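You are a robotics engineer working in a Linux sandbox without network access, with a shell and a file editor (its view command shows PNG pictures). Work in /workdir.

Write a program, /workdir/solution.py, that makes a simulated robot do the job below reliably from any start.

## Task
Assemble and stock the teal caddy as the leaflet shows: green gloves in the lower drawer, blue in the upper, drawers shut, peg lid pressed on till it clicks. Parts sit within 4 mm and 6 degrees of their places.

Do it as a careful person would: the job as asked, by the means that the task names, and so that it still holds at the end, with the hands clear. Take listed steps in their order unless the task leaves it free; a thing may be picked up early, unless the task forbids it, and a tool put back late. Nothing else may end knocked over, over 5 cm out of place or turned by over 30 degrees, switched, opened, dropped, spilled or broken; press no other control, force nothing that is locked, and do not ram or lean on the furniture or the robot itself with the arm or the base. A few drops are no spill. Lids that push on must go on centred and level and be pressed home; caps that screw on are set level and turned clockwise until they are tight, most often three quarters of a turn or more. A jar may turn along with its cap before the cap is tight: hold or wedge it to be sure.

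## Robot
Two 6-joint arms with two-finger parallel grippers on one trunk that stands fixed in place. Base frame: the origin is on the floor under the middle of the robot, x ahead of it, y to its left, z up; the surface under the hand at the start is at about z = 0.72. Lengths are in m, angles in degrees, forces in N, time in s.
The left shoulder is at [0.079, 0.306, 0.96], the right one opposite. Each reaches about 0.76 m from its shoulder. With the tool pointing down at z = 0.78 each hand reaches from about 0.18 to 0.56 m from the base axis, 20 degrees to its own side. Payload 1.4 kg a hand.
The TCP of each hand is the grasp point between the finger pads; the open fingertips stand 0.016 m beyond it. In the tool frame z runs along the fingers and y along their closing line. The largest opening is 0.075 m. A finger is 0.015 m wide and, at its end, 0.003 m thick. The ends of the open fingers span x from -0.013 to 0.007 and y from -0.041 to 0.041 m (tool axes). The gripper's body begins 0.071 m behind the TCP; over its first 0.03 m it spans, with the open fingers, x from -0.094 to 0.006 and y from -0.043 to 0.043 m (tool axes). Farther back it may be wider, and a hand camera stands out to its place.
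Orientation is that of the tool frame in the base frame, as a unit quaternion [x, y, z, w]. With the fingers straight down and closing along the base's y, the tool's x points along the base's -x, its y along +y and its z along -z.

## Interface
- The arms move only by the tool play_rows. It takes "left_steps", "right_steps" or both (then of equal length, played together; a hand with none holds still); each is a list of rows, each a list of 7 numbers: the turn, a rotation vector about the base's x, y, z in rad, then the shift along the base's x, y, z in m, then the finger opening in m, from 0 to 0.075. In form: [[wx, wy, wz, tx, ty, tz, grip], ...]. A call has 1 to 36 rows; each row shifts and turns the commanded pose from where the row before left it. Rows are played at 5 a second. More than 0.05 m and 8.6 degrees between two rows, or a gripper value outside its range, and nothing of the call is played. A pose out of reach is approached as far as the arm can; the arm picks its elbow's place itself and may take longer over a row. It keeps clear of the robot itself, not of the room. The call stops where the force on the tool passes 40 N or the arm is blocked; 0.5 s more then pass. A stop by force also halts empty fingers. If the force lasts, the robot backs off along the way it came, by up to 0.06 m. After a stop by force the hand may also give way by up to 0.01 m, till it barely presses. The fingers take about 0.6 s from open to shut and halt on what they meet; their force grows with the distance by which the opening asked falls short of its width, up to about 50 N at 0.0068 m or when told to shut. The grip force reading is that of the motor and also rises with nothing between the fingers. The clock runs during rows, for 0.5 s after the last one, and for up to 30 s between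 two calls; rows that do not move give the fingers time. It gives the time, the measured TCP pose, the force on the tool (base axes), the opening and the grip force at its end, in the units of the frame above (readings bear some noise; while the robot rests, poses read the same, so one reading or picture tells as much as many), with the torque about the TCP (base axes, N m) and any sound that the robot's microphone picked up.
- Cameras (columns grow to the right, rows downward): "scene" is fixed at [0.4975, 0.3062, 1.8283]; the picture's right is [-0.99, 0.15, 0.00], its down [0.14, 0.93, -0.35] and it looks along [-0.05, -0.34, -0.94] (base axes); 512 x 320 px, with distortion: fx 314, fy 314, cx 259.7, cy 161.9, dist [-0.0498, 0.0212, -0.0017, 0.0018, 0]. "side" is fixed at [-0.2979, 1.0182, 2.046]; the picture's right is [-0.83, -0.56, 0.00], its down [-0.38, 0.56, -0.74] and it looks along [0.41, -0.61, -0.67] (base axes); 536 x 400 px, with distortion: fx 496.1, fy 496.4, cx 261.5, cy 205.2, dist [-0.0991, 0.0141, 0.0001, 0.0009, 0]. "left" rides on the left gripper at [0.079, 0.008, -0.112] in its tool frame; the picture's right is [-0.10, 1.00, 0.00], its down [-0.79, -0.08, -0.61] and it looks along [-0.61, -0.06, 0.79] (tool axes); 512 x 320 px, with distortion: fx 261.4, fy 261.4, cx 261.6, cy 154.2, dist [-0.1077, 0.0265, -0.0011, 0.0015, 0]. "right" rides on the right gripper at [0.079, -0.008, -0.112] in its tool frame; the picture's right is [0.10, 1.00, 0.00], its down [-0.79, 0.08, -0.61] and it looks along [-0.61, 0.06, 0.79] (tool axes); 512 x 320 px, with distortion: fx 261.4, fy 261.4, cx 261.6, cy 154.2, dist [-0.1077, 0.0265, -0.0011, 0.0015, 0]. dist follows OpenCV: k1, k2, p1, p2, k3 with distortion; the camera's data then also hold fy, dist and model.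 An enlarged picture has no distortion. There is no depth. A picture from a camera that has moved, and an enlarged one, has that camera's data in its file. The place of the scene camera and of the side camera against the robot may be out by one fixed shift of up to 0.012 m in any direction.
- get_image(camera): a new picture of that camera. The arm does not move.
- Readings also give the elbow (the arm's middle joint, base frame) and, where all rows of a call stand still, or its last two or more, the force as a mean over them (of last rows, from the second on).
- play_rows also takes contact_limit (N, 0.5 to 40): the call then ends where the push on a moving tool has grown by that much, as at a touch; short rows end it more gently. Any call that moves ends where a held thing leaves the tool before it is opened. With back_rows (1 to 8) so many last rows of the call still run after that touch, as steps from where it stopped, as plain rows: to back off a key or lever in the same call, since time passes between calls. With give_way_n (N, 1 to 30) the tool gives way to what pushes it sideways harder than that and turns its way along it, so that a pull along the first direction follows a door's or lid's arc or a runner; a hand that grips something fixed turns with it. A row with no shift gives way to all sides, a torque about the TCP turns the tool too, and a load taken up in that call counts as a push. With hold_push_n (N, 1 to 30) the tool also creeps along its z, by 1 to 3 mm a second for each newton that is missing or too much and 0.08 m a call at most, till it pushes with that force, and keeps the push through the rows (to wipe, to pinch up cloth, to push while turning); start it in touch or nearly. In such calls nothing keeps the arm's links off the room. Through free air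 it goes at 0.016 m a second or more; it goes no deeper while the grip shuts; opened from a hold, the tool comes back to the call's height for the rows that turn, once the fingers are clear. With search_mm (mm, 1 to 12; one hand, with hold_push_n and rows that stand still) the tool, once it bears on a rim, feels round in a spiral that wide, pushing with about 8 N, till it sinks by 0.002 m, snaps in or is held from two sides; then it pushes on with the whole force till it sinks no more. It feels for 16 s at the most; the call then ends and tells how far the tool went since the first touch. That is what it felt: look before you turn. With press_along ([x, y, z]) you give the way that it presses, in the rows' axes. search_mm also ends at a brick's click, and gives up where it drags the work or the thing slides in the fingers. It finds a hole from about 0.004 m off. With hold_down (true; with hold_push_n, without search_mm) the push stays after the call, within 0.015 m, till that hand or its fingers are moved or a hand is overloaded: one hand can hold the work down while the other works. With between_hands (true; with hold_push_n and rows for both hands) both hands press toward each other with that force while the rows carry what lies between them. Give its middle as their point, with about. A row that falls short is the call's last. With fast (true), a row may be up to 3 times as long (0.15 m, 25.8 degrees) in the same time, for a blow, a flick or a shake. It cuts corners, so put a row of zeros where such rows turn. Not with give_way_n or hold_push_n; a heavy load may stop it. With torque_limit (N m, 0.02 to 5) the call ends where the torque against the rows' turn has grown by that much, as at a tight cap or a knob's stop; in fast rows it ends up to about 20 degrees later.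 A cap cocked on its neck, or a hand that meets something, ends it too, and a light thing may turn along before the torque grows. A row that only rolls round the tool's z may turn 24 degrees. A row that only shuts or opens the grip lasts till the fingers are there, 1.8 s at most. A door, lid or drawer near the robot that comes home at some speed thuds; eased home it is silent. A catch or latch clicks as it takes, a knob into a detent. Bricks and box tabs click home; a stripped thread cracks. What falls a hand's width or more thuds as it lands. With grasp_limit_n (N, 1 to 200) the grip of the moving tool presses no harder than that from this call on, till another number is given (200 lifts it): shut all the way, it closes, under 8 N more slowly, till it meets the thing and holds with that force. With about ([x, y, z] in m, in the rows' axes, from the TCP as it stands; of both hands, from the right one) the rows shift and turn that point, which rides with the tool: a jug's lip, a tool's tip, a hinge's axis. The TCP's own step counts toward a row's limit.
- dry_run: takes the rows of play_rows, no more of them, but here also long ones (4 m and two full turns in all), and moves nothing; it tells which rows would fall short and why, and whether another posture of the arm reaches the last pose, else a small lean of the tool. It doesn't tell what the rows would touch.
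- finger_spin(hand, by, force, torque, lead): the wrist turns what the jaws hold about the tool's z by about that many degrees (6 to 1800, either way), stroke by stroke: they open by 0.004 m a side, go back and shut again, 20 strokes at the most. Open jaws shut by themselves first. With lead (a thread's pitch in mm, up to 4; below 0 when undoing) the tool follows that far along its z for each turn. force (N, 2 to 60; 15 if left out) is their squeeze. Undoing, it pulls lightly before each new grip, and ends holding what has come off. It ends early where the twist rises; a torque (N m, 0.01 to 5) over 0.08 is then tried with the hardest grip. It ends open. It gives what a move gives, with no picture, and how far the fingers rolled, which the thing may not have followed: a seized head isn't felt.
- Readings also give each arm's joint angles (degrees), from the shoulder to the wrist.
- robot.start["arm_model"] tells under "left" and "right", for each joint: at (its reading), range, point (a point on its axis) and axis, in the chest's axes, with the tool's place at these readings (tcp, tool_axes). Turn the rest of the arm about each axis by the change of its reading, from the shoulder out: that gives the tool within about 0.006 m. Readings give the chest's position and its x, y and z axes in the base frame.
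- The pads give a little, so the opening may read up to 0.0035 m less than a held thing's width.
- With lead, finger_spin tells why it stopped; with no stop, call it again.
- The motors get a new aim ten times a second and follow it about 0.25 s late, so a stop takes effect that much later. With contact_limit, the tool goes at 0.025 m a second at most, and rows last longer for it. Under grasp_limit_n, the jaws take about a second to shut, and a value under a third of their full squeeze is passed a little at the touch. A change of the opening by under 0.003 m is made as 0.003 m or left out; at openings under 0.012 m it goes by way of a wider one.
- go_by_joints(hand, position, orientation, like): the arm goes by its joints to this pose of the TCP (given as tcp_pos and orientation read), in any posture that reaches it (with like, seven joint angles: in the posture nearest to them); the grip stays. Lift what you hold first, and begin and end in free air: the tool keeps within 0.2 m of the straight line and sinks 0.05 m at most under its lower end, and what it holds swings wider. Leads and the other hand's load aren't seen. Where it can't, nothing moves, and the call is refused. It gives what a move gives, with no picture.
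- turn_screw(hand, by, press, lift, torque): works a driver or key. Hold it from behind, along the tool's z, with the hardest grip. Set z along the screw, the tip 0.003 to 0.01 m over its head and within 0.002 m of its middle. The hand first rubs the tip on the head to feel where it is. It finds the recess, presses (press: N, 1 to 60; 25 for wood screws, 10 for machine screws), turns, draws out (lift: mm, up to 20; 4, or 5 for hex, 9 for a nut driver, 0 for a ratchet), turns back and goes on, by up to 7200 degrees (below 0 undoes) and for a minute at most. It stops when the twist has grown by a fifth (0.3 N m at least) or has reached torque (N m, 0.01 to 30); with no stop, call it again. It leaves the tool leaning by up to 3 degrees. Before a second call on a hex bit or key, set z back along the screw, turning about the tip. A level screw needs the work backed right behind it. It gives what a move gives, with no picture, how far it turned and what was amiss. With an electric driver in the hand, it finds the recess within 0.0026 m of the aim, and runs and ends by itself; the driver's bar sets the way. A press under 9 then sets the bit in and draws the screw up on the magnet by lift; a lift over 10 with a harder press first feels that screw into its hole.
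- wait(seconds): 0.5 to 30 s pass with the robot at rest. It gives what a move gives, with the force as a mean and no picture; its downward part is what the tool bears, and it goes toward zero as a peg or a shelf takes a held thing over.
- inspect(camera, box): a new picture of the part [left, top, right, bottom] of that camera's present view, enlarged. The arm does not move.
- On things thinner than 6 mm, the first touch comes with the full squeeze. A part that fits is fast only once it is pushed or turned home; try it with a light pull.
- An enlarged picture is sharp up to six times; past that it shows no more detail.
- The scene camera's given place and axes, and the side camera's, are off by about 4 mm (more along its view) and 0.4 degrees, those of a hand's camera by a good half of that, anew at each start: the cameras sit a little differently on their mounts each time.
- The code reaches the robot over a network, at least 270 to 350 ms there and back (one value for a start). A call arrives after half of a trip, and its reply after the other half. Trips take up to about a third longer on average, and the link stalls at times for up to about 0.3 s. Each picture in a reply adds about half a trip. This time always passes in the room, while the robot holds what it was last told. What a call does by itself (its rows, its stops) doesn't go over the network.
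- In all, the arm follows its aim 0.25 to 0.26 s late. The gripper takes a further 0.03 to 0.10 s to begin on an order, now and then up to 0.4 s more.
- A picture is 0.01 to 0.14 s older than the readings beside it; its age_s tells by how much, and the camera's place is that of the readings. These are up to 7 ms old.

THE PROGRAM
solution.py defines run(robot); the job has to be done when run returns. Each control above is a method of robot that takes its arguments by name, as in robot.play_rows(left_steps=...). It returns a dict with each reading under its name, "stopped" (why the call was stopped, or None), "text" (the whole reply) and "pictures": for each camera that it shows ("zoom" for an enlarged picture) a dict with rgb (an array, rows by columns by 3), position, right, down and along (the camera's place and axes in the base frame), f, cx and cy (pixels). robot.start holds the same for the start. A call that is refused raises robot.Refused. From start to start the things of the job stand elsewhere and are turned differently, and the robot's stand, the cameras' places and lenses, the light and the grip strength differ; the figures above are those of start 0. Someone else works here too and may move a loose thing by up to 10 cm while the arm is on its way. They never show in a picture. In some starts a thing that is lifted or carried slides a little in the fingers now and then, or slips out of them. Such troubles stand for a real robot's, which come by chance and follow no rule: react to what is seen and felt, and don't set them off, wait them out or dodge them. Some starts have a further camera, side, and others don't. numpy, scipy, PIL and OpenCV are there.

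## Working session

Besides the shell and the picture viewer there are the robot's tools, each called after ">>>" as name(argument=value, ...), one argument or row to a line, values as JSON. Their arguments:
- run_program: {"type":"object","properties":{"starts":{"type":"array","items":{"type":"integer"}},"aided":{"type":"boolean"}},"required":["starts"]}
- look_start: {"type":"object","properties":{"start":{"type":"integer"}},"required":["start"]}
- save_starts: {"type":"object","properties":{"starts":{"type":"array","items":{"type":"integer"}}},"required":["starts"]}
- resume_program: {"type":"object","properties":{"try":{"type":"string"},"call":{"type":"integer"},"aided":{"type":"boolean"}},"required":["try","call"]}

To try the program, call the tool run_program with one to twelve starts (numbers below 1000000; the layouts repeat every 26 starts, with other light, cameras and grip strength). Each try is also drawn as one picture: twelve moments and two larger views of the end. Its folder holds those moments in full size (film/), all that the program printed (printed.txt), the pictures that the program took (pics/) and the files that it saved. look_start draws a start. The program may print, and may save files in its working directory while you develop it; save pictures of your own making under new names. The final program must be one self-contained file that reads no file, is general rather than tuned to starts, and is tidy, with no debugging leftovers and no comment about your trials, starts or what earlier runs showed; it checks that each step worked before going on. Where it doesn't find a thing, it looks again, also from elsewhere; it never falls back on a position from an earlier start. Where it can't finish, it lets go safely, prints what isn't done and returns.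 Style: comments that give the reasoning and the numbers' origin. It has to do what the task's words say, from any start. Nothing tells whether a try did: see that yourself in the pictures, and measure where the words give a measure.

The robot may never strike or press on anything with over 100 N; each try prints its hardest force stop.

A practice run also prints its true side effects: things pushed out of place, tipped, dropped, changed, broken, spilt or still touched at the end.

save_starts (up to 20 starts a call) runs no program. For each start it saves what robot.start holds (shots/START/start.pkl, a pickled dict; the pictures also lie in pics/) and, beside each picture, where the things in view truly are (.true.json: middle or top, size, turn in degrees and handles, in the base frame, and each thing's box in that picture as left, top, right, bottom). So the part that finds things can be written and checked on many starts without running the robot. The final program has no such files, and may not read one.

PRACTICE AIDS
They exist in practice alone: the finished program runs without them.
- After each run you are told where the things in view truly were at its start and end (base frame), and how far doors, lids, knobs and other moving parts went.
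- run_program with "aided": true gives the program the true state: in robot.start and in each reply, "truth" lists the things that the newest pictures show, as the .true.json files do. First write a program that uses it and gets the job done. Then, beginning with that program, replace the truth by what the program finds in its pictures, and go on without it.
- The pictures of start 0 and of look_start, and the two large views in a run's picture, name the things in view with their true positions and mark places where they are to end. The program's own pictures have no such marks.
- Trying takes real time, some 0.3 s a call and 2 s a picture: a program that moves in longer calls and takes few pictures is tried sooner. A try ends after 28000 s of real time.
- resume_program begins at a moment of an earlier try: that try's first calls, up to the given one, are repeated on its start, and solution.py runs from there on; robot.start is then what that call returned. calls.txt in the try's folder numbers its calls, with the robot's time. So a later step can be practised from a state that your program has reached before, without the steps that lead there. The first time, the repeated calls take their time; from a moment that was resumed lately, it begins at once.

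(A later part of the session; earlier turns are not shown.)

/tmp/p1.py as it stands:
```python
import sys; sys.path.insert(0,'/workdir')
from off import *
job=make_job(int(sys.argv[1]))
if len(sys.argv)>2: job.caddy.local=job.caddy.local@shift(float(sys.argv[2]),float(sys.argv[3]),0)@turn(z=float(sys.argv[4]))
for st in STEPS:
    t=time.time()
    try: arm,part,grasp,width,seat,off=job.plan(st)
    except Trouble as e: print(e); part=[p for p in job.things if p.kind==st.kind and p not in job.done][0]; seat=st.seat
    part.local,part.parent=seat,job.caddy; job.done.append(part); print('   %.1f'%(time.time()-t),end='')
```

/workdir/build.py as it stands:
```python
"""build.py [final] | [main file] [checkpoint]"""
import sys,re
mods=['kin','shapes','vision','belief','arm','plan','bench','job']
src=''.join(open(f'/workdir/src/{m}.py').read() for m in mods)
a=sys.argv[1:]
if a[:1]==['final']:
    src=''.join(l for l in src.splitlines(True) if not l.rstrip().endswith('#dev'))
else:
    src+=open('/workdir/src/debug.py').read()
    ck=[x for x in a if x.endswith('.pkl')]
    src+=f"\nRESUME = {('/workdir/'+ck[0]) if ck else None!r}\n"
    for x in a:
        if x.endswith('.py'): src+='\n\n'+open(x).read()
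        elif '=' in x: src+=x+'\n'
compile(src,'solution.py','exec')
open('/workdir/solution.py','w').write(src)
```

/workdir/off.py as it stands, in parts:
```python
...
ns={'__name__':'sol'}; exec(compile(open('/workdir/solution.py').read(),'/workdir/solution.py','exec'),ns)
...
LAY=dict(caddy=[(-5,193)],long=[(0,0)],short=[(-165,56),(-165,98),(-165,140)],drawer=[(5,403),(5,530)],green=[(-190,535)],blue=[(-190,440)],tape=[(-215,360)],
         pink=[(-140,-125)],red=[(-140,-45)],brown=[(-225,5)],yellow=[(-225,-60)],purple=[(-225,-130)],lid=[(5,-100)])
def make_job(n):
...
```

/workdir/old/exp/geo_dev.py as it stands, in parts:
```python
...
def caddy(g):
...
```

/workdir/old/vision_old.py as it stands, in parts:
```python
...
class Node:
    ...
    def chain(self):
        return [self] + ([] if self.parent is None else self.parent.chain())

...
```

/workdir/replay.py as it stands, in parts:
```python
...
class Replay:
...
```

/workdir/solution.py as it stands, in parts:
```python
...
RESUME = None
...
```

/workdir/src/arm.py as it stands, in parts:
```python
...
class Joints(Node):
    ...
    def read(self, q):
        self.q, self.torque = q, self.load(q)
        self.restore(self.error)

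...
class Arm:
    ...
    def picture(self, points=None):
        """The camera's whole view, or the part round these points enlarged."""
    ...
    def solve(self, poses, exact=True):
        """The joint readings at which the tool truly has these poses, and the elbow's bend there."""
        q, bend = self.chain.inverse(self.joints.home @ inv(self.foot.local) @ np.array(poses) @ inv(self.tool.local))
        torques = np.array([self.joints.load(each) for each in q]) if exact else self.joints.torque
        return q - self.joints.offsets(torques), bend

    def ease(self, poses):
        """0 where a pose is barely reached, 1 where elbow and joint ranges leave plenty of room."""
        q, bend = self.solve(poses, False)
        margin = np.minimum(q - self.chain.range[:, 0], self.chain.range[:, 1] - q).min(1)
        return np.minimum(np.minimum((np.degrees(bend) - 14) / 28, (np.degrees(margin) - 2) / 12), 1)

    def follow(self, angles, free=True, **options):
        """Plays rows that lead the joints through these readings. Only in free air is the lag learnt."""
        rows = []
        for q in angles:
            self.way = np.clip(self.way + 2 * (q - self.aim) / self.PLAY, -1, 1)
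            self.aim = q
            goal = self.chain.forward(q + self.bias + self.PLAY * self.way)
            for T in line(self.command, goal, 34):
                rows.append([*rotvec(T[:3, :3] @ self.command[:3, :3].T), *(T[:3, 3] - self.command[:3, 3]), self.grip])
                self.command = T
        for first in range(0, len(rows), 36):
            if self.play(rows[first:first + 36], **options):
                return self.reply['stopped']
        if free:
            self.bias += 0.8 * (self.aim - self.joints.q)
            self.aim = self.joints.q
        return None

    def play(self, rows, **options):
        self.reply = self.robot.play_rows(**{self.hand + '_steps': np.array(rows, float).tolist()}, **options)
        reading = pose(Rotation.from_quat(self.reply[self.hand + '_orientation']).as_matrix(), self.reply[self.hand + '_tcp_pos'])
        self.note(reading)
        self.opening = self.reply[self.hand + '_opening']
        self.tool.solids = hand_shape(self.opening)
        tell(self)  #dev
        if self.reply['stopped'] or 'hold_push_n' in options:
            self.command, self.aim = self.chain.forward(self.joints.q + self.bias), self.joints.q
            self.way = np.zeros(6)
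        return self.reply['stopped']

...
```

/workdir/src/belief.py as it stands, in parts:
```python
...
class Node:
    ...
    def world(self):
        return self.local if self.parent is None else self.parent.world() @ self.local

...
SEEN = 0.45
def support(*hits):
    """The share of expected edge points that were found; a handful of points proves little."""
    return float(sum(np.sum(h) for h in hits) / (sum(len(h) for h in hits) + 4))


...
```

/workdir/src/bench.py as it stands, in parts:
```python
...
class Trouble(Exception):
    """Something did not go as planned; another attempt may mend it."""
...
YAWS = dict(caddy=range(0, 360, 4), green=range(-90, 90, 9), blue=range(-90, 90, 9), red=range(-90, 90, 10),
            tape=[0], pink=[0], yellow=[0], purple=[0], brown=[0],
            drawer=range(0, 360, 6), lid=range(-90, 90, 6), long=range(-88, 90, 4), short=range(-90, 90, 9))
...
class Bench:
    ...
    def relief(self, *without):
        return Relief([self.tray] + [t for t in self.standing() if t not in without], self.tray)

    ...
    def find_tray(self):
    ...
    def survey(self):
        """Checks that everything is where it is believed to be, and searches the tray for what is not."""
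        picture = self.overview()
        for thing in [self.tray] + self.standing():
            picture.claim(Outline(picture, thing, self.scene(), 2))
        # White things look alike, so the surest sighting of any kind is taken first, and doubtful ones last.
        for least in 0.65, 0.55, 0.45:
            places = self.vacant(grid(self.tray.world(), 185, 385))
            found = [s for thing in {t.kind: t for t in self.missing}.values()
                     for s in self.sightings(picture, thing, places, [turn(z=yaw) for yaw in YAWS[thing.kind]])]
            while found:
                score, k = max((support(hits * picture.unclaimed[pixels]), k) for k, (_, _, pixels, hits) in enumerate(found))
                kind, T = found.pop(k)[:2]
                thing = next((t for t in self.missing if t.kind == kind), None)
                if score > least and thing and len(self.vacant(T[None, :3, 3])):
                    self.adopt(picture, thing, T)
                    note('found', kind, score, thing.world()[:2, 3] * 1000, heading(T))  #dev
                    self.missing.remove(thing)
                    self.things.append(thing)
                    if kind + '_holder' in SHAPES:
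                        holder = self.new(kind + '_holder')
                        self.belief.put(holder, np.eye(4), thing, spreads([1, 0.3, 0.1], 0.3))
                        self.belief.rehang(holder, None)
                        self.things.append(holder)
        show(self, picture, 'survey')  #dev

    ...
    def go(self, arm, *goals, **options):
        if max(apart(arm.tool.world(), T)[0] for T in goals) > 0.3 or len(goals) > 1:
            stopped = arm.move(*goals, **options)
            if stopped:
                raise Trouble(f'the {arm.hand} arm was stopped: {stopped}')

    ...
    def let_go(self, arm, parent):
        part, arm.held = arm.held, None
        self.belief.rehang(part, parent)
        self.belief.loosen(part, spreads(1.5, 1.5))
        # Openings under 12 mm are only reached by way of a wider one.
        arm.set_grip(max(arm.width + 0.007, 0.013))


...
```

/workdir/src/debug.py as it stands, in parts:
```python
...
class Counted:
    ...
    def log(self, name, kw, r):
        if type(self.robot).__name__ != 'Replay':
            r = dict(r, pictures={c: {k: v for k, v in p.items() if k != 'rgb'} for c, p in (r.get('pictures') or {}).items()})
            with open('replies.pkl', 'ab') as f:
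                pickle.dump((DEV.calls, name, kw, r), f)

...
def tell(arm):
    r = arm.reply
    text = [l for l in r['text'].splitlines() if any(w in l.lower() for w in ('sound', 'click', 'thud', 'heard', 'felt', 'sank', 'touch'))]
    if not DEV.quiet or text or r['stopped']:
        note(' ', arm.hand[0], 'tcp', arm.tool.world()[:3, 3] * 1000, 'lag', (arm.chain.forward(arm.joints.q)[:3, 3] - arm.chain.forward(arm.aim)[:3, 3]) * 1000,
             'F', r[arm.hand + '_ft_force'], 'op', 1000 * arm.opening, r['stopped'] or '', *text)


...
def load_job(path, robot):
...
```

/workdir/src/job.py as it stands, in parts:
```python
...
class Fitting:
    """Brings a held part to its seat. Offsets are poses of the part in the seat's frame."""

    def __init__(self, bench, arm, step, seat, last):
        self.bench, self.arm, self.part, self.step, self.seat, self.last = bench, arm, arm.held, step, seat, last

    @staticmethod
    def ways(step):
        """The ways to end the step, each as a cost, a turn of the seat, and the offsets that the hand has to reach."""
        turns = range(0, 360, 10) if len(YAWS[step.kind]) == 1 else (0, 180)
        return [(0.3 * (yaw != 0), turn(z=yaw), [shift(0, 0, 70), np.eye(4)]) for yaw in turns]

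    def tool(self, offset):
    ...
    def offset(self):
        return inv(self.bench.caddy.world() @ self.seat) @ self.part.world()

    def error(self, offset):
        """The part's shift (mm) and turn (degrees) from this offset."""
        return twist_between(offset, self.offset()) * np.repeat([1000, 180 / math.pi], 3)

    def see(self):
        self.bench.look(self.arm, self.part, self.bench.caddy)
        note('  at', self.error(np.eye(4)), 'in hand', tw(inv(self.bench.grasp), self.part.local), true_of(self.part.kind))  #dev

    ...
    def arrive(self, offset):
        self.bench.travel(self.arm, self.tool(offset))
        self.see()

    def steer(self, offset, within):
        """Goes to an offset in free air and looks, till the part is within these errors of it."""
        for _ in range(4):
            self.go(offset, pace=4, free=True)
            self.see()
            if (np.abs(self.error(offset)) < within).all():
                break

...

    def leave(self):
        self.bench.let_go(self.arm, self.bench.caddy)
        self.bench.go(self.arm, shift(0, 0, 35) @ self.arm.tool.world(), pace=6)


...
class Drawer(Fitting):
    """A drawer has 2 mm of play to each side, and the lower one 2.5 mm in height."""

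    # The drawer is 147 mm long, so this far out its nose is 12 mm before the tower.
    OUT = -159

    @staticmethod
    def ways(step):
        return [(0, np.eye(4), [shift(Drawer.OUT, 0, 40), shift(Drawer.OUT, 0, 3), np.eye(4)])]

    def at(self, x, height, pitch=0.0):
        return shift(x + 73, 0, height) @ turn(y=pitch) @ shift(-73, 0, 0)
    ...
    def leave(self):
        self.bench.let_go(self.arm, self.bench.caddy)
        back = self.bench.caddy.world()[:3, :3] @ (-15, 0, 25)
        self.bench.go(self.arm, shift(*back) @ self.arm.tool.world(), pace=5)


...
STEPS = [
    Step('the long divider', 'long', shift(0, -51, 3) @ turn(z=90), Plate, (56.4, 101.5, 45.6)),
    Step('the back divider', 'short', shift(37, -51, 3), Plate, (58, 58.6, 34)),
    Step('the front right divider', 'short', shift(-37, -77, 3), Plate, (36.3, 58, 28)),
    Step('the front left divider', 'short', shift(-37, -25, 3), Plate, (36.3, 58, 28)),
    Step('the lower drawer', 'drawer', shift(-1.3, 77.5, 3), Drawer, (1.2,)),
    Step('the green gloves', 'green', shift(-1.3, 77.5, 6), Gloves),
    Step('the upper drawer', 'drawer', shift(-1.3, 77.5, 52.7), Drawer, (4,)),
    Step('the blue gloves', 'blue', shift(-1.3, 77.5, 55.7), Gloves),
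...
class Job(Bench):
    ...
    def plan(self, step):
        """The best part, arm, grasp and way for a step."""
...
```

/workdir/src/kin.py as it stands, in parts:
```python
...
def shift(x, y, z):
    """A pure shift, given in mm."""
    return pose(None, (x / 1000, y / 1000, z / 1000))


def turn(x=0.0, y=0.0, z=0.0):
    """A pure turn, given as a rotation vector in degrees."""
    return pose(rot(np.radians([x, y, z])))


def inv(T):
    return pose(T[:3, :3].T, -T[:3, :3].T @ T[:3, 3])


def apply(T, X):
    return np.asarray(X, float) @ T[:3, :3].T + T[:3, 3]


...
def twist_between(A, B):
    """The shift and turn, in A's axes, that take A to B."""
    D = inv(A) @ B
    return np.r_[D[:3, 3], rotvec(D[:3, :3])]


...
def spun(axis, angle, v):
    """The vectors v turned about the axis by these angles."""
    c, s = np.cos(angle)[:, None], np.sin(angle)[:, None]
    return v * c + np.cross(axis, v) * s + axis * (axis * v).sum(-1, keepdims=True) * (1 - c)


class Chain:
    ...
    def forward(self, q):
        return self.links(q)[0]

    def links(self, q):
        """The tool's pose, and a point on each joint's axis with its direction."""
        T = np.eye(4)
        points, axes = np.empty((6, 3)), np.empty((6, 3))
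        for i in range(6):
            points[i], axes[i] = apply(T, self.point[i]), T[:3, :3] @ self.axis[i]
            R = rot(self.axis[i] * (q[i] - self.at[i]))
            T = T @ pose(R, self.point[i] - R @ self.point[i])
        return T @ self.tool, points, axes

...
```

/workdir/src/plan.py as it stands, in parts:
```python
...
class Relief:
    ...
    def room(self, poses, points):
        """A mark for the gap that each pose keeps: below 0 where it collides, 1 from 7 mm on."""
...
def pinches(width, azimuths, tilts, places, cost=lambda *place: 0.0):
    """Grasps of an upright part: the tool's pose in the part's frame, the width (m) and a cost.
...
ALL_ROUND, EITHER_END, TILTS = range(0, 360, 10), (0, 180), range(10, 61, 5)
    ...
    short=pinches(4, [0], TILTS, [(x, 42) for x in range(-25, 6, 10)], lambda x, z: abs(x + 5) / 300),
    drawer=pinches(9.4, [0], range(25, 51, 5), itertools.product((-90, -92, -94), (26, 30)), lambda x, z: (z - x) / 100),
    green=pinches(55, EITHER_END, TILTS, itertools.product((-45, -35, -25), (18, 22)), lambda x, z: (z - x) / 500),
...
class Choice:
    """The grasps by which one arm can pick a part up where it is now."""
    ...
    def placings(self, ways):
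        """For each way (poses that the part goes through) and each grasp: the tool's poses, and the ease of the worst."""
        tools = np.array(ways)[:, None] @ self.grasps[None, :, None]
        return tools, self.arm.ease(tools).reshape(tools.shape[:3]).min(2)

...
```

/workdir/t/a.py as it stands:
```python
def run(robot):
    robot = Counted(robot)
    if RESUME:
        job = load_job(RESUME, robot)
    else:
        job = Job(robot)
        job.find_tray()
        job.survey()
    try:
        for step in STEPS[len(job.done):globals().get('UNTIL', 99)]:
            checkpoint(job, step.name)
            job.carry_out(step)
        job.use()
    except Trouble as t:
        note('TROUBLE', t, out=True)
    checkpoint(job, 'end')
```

```bash
cd /workdir && python3 - <<'EOF'
def sub(f,a,b):
    s=open(f).read(); assert s.count(a)==1,(f,a,s.count(a)); open(f,'w').write(s.replace(a,b))
sub('src/kin.py','''    def links(self, q):''','''    def carry(self, q, point):
        """Where a point of the tool's frame lies for each row of joint angles."""
        X = apply(self.tool, point)
        for i in reversed(range(6)):
            X = self.point[i] + spun(self.axis[i], q[:, i] - self.at[i], X - self.point[i])
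        return X

    def links(self, q):''')
sub('src/arm.py','''        """0 where a pose is barely reached, 1 where elbow and joint ranges leave plenty of room."""
        q, bend = self.solve(poses, False)
        margin = np.minimum(q - self.chain.range[:, 0], self.chain.range[:, 1] - q).min(1)
        return np.minimum(np.minimum((np.degrees(bend) - 14) / 28, (np.degrees(margin) - 2) / 12), 1)''','''        """0 where a pose is barely reached, 1 where elbow, joint ranges and trunk leave plenty of room."""
        q, bend = self.solve(poses, False)
        margin = np.minimum(q - self.chain.range[:, 0], self.chain.range[:, 1] - q).min(1)
        # The robot keeps the hand's camera clear of the beam under its shoulders: dry_run puts that limit at x = 0.195.
        ahead = self.chain.carry(q, self.mount[:3, 3])[:, 0] - 0.197
        return np.min([(np.degrees(bend) - 14) / 28, (np.degrees(margin) - 2) / 12, ahead / 0.015], 0, initial=1)''')
sub('src/arm.py','''            if self.play(rows[first:first + 36], **options):
                return self.reply['stopped']
        if free:
            self.bias += 0.8 * (self.aim - self.joints.q)''','''            amiss = self.play(rows[first:first + 36], **options)
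            if amiss:
                return amiss
        if free:
            self.bias += 0.8 * np.clip(self.aim - self.joints.q, -0.02, 0.02)''')
sub('src/arm.py','''        if self.reply['stopped'] or 'hold_push_n' in options:
            self.command, self.aim = self.chain.forward(self.joints.q + self.bias), self.joints.q
            self.way = np.zeros(6)
        return self.reply['stopped']''','''        amiss = self.reply['stopped'] or next((self.reply[key] for key in self.reply if 'out of reach' in key), None)
        if amiss or 'hold_push_n' in options:
            # The robot goes on from the pose that it got to.
            self.command, self.aim, self.way = reading, self.joints.q, np.zeros(6)
        return amiss''')
sub('src/arm.py','''    def play(self, rows, **options):
''','''    def play(self, rows, **options):
        """Tells why the rows were stopped or fell short, if they did."""
''')
sub('src/plan.py','''drawer=pinches(9.4, [0], range(25, 51, 5), itertools.product((-90, -92, -94), (26, 30)), lambda x, z: (z - x) / 100),''',
 '''drawer=pinches(9.4, [0], TILTS, itertools.product((-90, -92, -94, -96), (26, 29, 32)), lambda x, z: (z - x) / 100),''')
sub('src/bench.py','''                score, k = max((support(hits * picture.unclaimed[pixels]), k) for k, (_, _, pixels, hits) in enumerate(found))
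                kind, T = found.pop(k)[:2]
''','''                shares = [hits * picture.unclaimed[pixels] for _, _, pixels, hits in found]
                k = np.argmax([np.sum(hits - SEEN) for hits in shares])
                score, (kind, T) = support(shares[k]), found.pop(k)[:2]
''')
sub('src/bench.py','''        # White things look alike, so the surest sighting of any kind is taken first, and doubtful ones last.
        for least in 0.65, 0.55, 0.45:''','''        # A drawer's wall looks like a divider, so the sighting that explains the most edges is taken first.
        for least in 0.58, 0.52, SEEN:''')
sub('src/job.py','''        """The part's shift (mm) and turn (degrees) from this offset."""
        return twist_between(offset, self.offset()) * np.repeat([1000, 180 / math.pi], 3)''','''        """The part's shift (mm) and turn (degrees) from this offset, at the end that leads."""
        return twist_between(offset @ self.LEAD, self.offset() @ self.LEAD) * np.repeat([1000, 180 / math.pi], 3)''')
sub('src/job.py','''Offsets are poses of the part in the seat's frame."""
''','''Offsets are poses of the part in the seat's frame."""

    LEAD = np.eye(4)
''')
s=open('src/job.py').read()
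a=s.index("    # The drawer is 147 mm long"); b=s.index("    def leave(self):\n        self.bench.let_go(self.arm, self.bench.caddy)\n        back")
s=s[:a]+'''    LEAD = shift(73.3, 0, 0)
    # This far out its nose is at the tower's mouth.
    MOUTH = -147

    @staticmethod
    def ways(step):
        return [(0, np.eye(4), [shift(Drawer.MOUTH - 9, 0, 30), shift(Drawer.MOUTH - 9, 0, 3), np.eye(4)])]

    def at(self, x, height, pitch=0.0):
        return shift(x, 0, height) @ self.LEAD @ turn(y=pitch) @ inv(self.LEAD)

    def run(self):
        lift, play = self.step.heights
        self.arrive(self.at(self.MOUTH - 11, lift + 22, 5))
        for _ in range(4):
            self.go(self.at(self.MOUTH - 10, lift, 2), pace=4, free=True)
            self.see()
            self.steer(self.at(self.MOUTH - 4, lift, 2), [3, 1.2, play, 0.8, 1, 0.8])
            self.go(self.at(self.MOUTH + 9, lift, 2), pace=2)
            self.see()
            if self.error(np.eye(4))[0] > self.MOUTH + 4:
                break
        else:
            raise Trouble(f'{self.step.name} does not go into the tower')
        self.go(self.at(self.MOUTH + 16, 0.8, 0.5), self.at(-105, 0.8), pace=4)
        for x in -55, -10, 1.5:
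            self.see()
            self.go(self.at(x, 0.8), pace=5)
        self.see()

'''+s[b:]
s=s.replace("Drawer, (1.2,))","Drawer, (1.2, 0.8))").replace("Drawer, (4,))","Drawer, (4, 2.5))")
open('src/job.py','w').write(s)
sub('build.py','''    src+=f"\\nRESUME = {('/workdir/'+ck[0]) if ck else None!r}\\n"''','''    def clock(p):
        n=int(p[-7:-4]); return [float(l.split()[1]) for l in open('/workdir/'+p[:-9]+'calls.txt') if l.split()[:1]==[str(n)]][0]
    src+=f"\\nRESUME = {[(clock(p),'/workdir/'+p) for p in ck]!r}\\n"''')
sub('t/a.py',"load_job(RESUME, robot)","load_job(min(RESUME, key=lambda r: abs(r[0] - robot.start['clock']))[1], robot)")
sub('src/debug.py',"'touch'))]","'touch', 'reach'))]")
EOF
head -5 runs/018_start21/calls.txt; python3 build.py t/a.py && python3 /tmp/p1.py 12; cat replay.py
```

```text
1 5.1 s play_rows
2 8.8 s play_rows
3 9.0 s get_image
4 10.6 s inspect
5 11.0 s inspect
plan the long divider right 0.72 turn 0.00 last [0. 0. 0.] at [-50.   0.  55.] azimuth 0.00 tilt 40.00
   0.2plan the back divider right 1.34 turn 0.00 last [0. 0. 0.] at [-5.  0. 42.] azimuth 0.00 tilt 35.00
   0.2plan the front right divider right 1.39 turn 0.00 last [0. 0. 0.] at [-5.  0. 42.] azimuth 0.00 tilt 15.00
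   0.1plan the front left divider right 1.23 turn 0.00 last [0. 0. 0.] at [-15.   0.  42.] azimuth 0.00 tilt 20.00
   0.1plan the lower drawer left 0.26 turn 0.00 last [0. 0. 0.] at [-94.   0.  32.] azimuth 0.00 tilt 15.00
   0.3plan the green gloves left -0.49 turn 0.00 last [ 0.  0. 52.] at [-25.   0.  22.] azimuth 0.00 tilt 25.00
   0.3plan the upper drawer left 0.30 turn 0.00 last [0. 0. 0.] at [-96.   0.  26.] azimuth 0.00 tilt 15.00
   0.1plan the blue gloves left 1.08 turn 0.00 last [0. 0. 4.] at [-45.   0.  22.] azimuth 0.00 tilt 20.00
   0.1plan the peg lid right 1.30 turn 0.00 last [0. 0. 0.] at [ 0.  0. 33.] azimuth 50.00 tilt 50.00
   0.2plan the tape roll left 1.22 turn 0.00 last [0. 0. 0.] at [ 0.  0. 19.] azimuth -40.00 tilt 35.00
   0.4plan the purple gauze roll right 1.38 turn 0.00 last [0. 0. 0.] at [ 0.  0. 68.] azimuth -20.00 tilt 20.00
   0.3plan the yellow tub right 1.36 turn 0.00 last [0. 0. 0.] at [ 0.  0. 74.] azimuth 60.00 tilt 25.00
   0.4plan the brown bottle right 1.21 turn 0.00 last [0. 0. 0.] at [ 0.  0. 74.] azimuth 80.00 tilt 40.00
   0.6plan the red carton right 1.16 turn 0.00 last [0. 0. 0.] at [-3.  0. 74.] azimuth 0.00 tilt 50.00
   0.1plan the pink bottle right 1.29 turn 0.00 last [0. 0. 0.] at [  0.   0. 106.] azimuth 30.00 tilt 55.00
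   0.2"""replay.py rundir [prof] : runs the present solution.py on the recorded replies"""
import sys,os,pickle,cv2,glob
d=os.path.abspath(sys.argv[1])
def records(d):
    out=[]
    with open(d+'/replies.pkl','rb') as f:
        while True:
            try: out.append(pickle.load(f))
            except EOFError: return out
class Replay:
    class Refused(Exception): pass
    def __init__(s,d):
        s.d=d; s.rec=records(d)
        files=[f for f in sorted(glob.glob(d+'/pics/*.png'),key=lambda f:int(os.path.basename(f).split('_')[0])) if not os.path.basename(f).startswith('000')]
        taken=[r[0] for r in s.rec if r[1] in('get_image','inspect')]
        s.files=dict(zip(taken[::-1],files[::-1]))
        s.start=s.fill(s.rec.pop(0))
    def fill(s,rec):
        n,name,kw,r=rec
        for c,p in r['pictures'].items():
            f=s.files.get(n,f'{s.d}/pics/000_{c}.png')
            if os.path.exists(f): p['rgb']=cv2.imread(f)[:,:,::-1].copy()
        return r
    def __getattr__(s,name):
        def call(**kw):
            # skips surplus moves, repeats missing ones
            if name in('get_image','inspect'):
                while s.rec and s.rec[0][1]!=name: s.last=s.rec.pop(0)
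            elif s.rec and s.rec[0][1]!=name: return s.fill(s.last)
            if not s.rec: raise SystemExit
            rec=s.rec.pop(0)
            if name=='play_rows': s.last=rec
            return s.fill(rec)
        return call
if __name__=='__main__':
    ns={'__name__':'sol'}; exec(compile(open('/workdir/solution.py').read(),'/workdir/solution.py','exec'),ns)
    os.makedirs('/tmp/rp',exist_ok=True); os.chdir('/tmp/rp'); [os.remove(f) for f in glob.glob('*')]
    r=Replay(d)
    if 'prof' in sys.argv:
        import cProfile,pstats
        ns['DEV'].show=False
        pr=cProfile.Profile()
        try: pr.runcall(ns['run'],r)
        except SystemExit: pass
        pstats.Stats(pr).sort_stats('cumtime').print_stats(32)
    else: ns['run'](r)
```

```bash
cd /workdir && cat > sv.py <<'EOF'
"""sv.py rundirs...: offline survey on recorded pictures; compares with the layout"""
from off import *
from replay import Replay
import io,contextlib
for d in sys.argv[1:]:
    r=Replay('/workdir/'+d); log=[]; ns['note']=lambda *a,out=False: log.append(a); ns['DEV'].show=False
    t=time.time(); job=Job(Counted(r))
    try: job.find_tray(); job.survey()
    except SystemExit: pass
    c=job.caddy.world(); bad=[m.kind+' missing' for m in job.missing]; low=[]
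    for a in log:
        if a[0]=='found':
            kind,score,p,h=a[1:5]; e=min(np.hypot(*(p-c[:2,3]*1000-np.subtract(q,LAY['caddy'][0]))) for q in LAY[kind]); low.append((round(score,2),kind))
            if e>6 or (len(YAWS[kind])>1 and abs(h)>4): bad.append(f'{kind} {score:.2f} off {e:.0f} {h:.0f}')
    print(d,'%.0fs'%(time.time()-t),sorted(low)[:3],bad)
EOF
python3 sv.py runs/018_start12 runs/018_start10 runs/018_start21 runs/018_start14
cat > /tmp/p3.py <<'EOF'
import sys; sys.path.insert(0,'/workdir')
from off import *
job=make_job(12); st=STEPS[4]; rel=job.relief(); arm=job.arms[0]; part=[t for t in job.things if t.kind=='drawer'][0]
c=Choice(arm,part,rel); ways=[[job.caddy.world()@st.seat@o for o in st.fitting.ways(st)[0][2]]]
tools,e=c.placings(ways)
for j,G in enumerate(c.grasps):
    t=math.degrees(math.acos(-G[2,2]))
    if t<26: print((G[:3,3]*1000).round(),round(t),c.eases[j].round(2),c.rooms[j],arm.ease(tools[0,j]))
EOF
python3 /tmp/p3.py
```

```text
runs/018_start12 13s [(0.69, 'caddy'), (0.71, 'drawer'), (0.72, 'drawer')] []
runs/018_start10 13s [(0.7, 'caddy'), (0.71, 'drawer'), (0.71, 'drawer')] []
runs/018_start21 12s [(0.64, 'caddy'), (0.7, 'pink'), (0.72, 'lid')] []
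runs/018_start14 12s [(0.64, 'lid'), (0.66, 'pink'), (0.69, 'caddy')] []
[-92.   0.  26.] 25 1.0 0.1 [-0.03 -0.03  1.  ]
[-92.   0.  29.] 25 1.0 0.1 [-0.03 -0.03  1.  ]
[-92.   0.  32.] 20 1.0 0.1 [0.38 0.38 1.  ]
[-92.   0.  32.] 25 1.0 0.1 [-0.03 -0.03  1.  ]
[-94.   0.  26.] 25 1.0 0.1 [-0.17 -0.17  1.  ]
[-94.   0.  29.] 20 1.0 0.1 [0.25 0.25 1.  ]
[-94.   0.  29.] 25 1.0 0.55 [-0.17 -0.17  1.  ]
[-94.   0.  32.] 15 1.0 0.1 [0.73 0.73 1.  ]
[-94.   0.  32.] 20 1.0 0.1 [0.25 0.25 1.  ]
[-94.   0.  32.] 25 1.0 0.55 [-0.17 -0.17  1.  ]
[-96.   0.  26.] 15 1.0 0.1 [0.59 0.59 1.  ]
[-96.   0.  26.] 20 1.0 0.1 [0.12 0.12 1.  ]
[-96.   0.  26.] 25 1.0 0.55 [-0.3 -0.3  1. ]
[-96.   0.  29.] 15 1.0 0.1 [0.59 0.59 1.  ]
[-96.   0.  29.] 20 1.0 0.55 [0.12 0.12 1.  ]
[-96.   0.  29.] 25 1.0 0.9 [-0.3 -0.3  1. ]
[-96.   0.  32.] 10 1.0 0.1 [1. 1. 1.]
[-96.   0.  32.] 15 1.0 0.1 [0.59 0.59 1.  ]
[-96.   0.  32.] 20 1.0 0.55 [0.12 0.12 1.  ]
[-96.   0.  32.] 25 1.0 0.9 [-0.3 -0.3  1. ]
```

```bash
cd /workdir && python3 build.py t/a.py runs/018_start21/ck143.pkl runs/018_start14/ck137.pkl && grep RESUME solution.py | head -1
```

```text
RESUME = [(271.5, '/workdir/runs/018_start21/ck143.pkl'), (250.9, '/workdir/runs/018_start14/ck137.pkl')]
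```

>>> resume_program(
  try="018_start21",
  call=143,
  aided=true,
)

```text
start 21: the program ran to its end; ended at 468 s after 104 calls; force stops 0; side effects: org top is still touched; picture: runs/020_start21/film.png
truly, at the start (base frame, m): long divider middle [0.57, -0.21, 0.753], turned 0.0 degrees; short divider middle [0.405, -0.07, 0.747], turned -90.0 degrees; short divider middle [0.405, -0.112, 0.747], turned -90.0 degrees; short divider middle [0.405, -0.154, 0.747], turned -90.0 degrees; white drawer middle [0.565, 0.32, 0.746], turned -90.0 degrees; white drawer middle [0.565, 0.193, 0.746], turned -90.0 degrees; green glove bundle middle [0.38, 0.325, 0.734], turned -90.0 degrees; blue glove bundle middle [0.38, 0.23, 0.734], turned -90.0 degrees; plaster tape roll middle [0.355, 0.15, 0.736], turned -90.0 degrees; pink lotion bottle middle [0.43, -0.335, 0.78], turned -90.0 degrees; red dressing carton middle [0.43, -0.255, 0.764], turned -90.0 degrees; brown antiseptic bottle middle [0.345, -0.205, 0.763], turned -90.0 degrees; yellow cotton bud tub middle [0.345, -0.27, 0.764], turned -90.0 degrees; purple gauze roll middle [0.345, -0.34, 0.761], turned -90.0 degrees; peg lid middle [0.575, -0.31, 0.746], turned -90.0 degrees; grey parts tray middle [0.48, -0.005, 0.729], turned -90.0 degrees
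truly, at the end (base frame, m): long divider middle [0.566, -0.068, 0.757], turned 90.0 degrees; short divider middle [0.604, -0.068, 0.751], turned -89.0 degrees; short divider middle [0.529, -0.043, 0.751], turned -90.0 degrees; short divider middle [0.53, -0.095, 0.751], turned -90.0 degrees; white drawer middle [0.555, 0.06, 0.8], turned -90.0 degrees; white drawer middle [0.553, 0.061, 0.75], turned -89.0 degrees; green glove bundle middle [0.558, 0.059, 0.742], turned -91.0 degrees; blue glove bundle middle [0.561, 0.06, 0.792], turned -90.0 degrees; plaster tape roll middle [0.355, 0.15, 0.736], turned -90.0 degrees; pink lotion bottle middle [0.43, -0.335, 0.78], turned -90.0 degrees; red dressing carton middle [0.43, -0.255, 0.764], turned -90.0 degrees; brown antiseptic bottle middle [0.345, -0.205, 0.763], turned -90.0 degrees; yellow cotton bud tub middle [0.345, -0.27, 0.764], turned -90.0 degrees; purple gauze roll middle [0.345, -0.34, 0.761], turned -90.0 degrees; peg lid middle [0.563, 0.059, 0.852], turned -90.0 degrees; teal caddy middle [0.566, -0.017, 0.776], turned -90.0 degrees
[175] done the lower drawer [ 1.12  0.1   0.89 -0.11 -0.5   0.03]
[190] done the green gloves [-2.43 -0.73 -1.71  0.25 -1.68 -0.67]
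[216] done the upper drawer [ 1.68 -0.23  1.24  0.18 -0.17 -0.05]
[233] done the blue gloves [ 0.28 -0.16  0.12  0.09 -1.01  0.05]
[247] TROUBLE the caddy is not where it was
```

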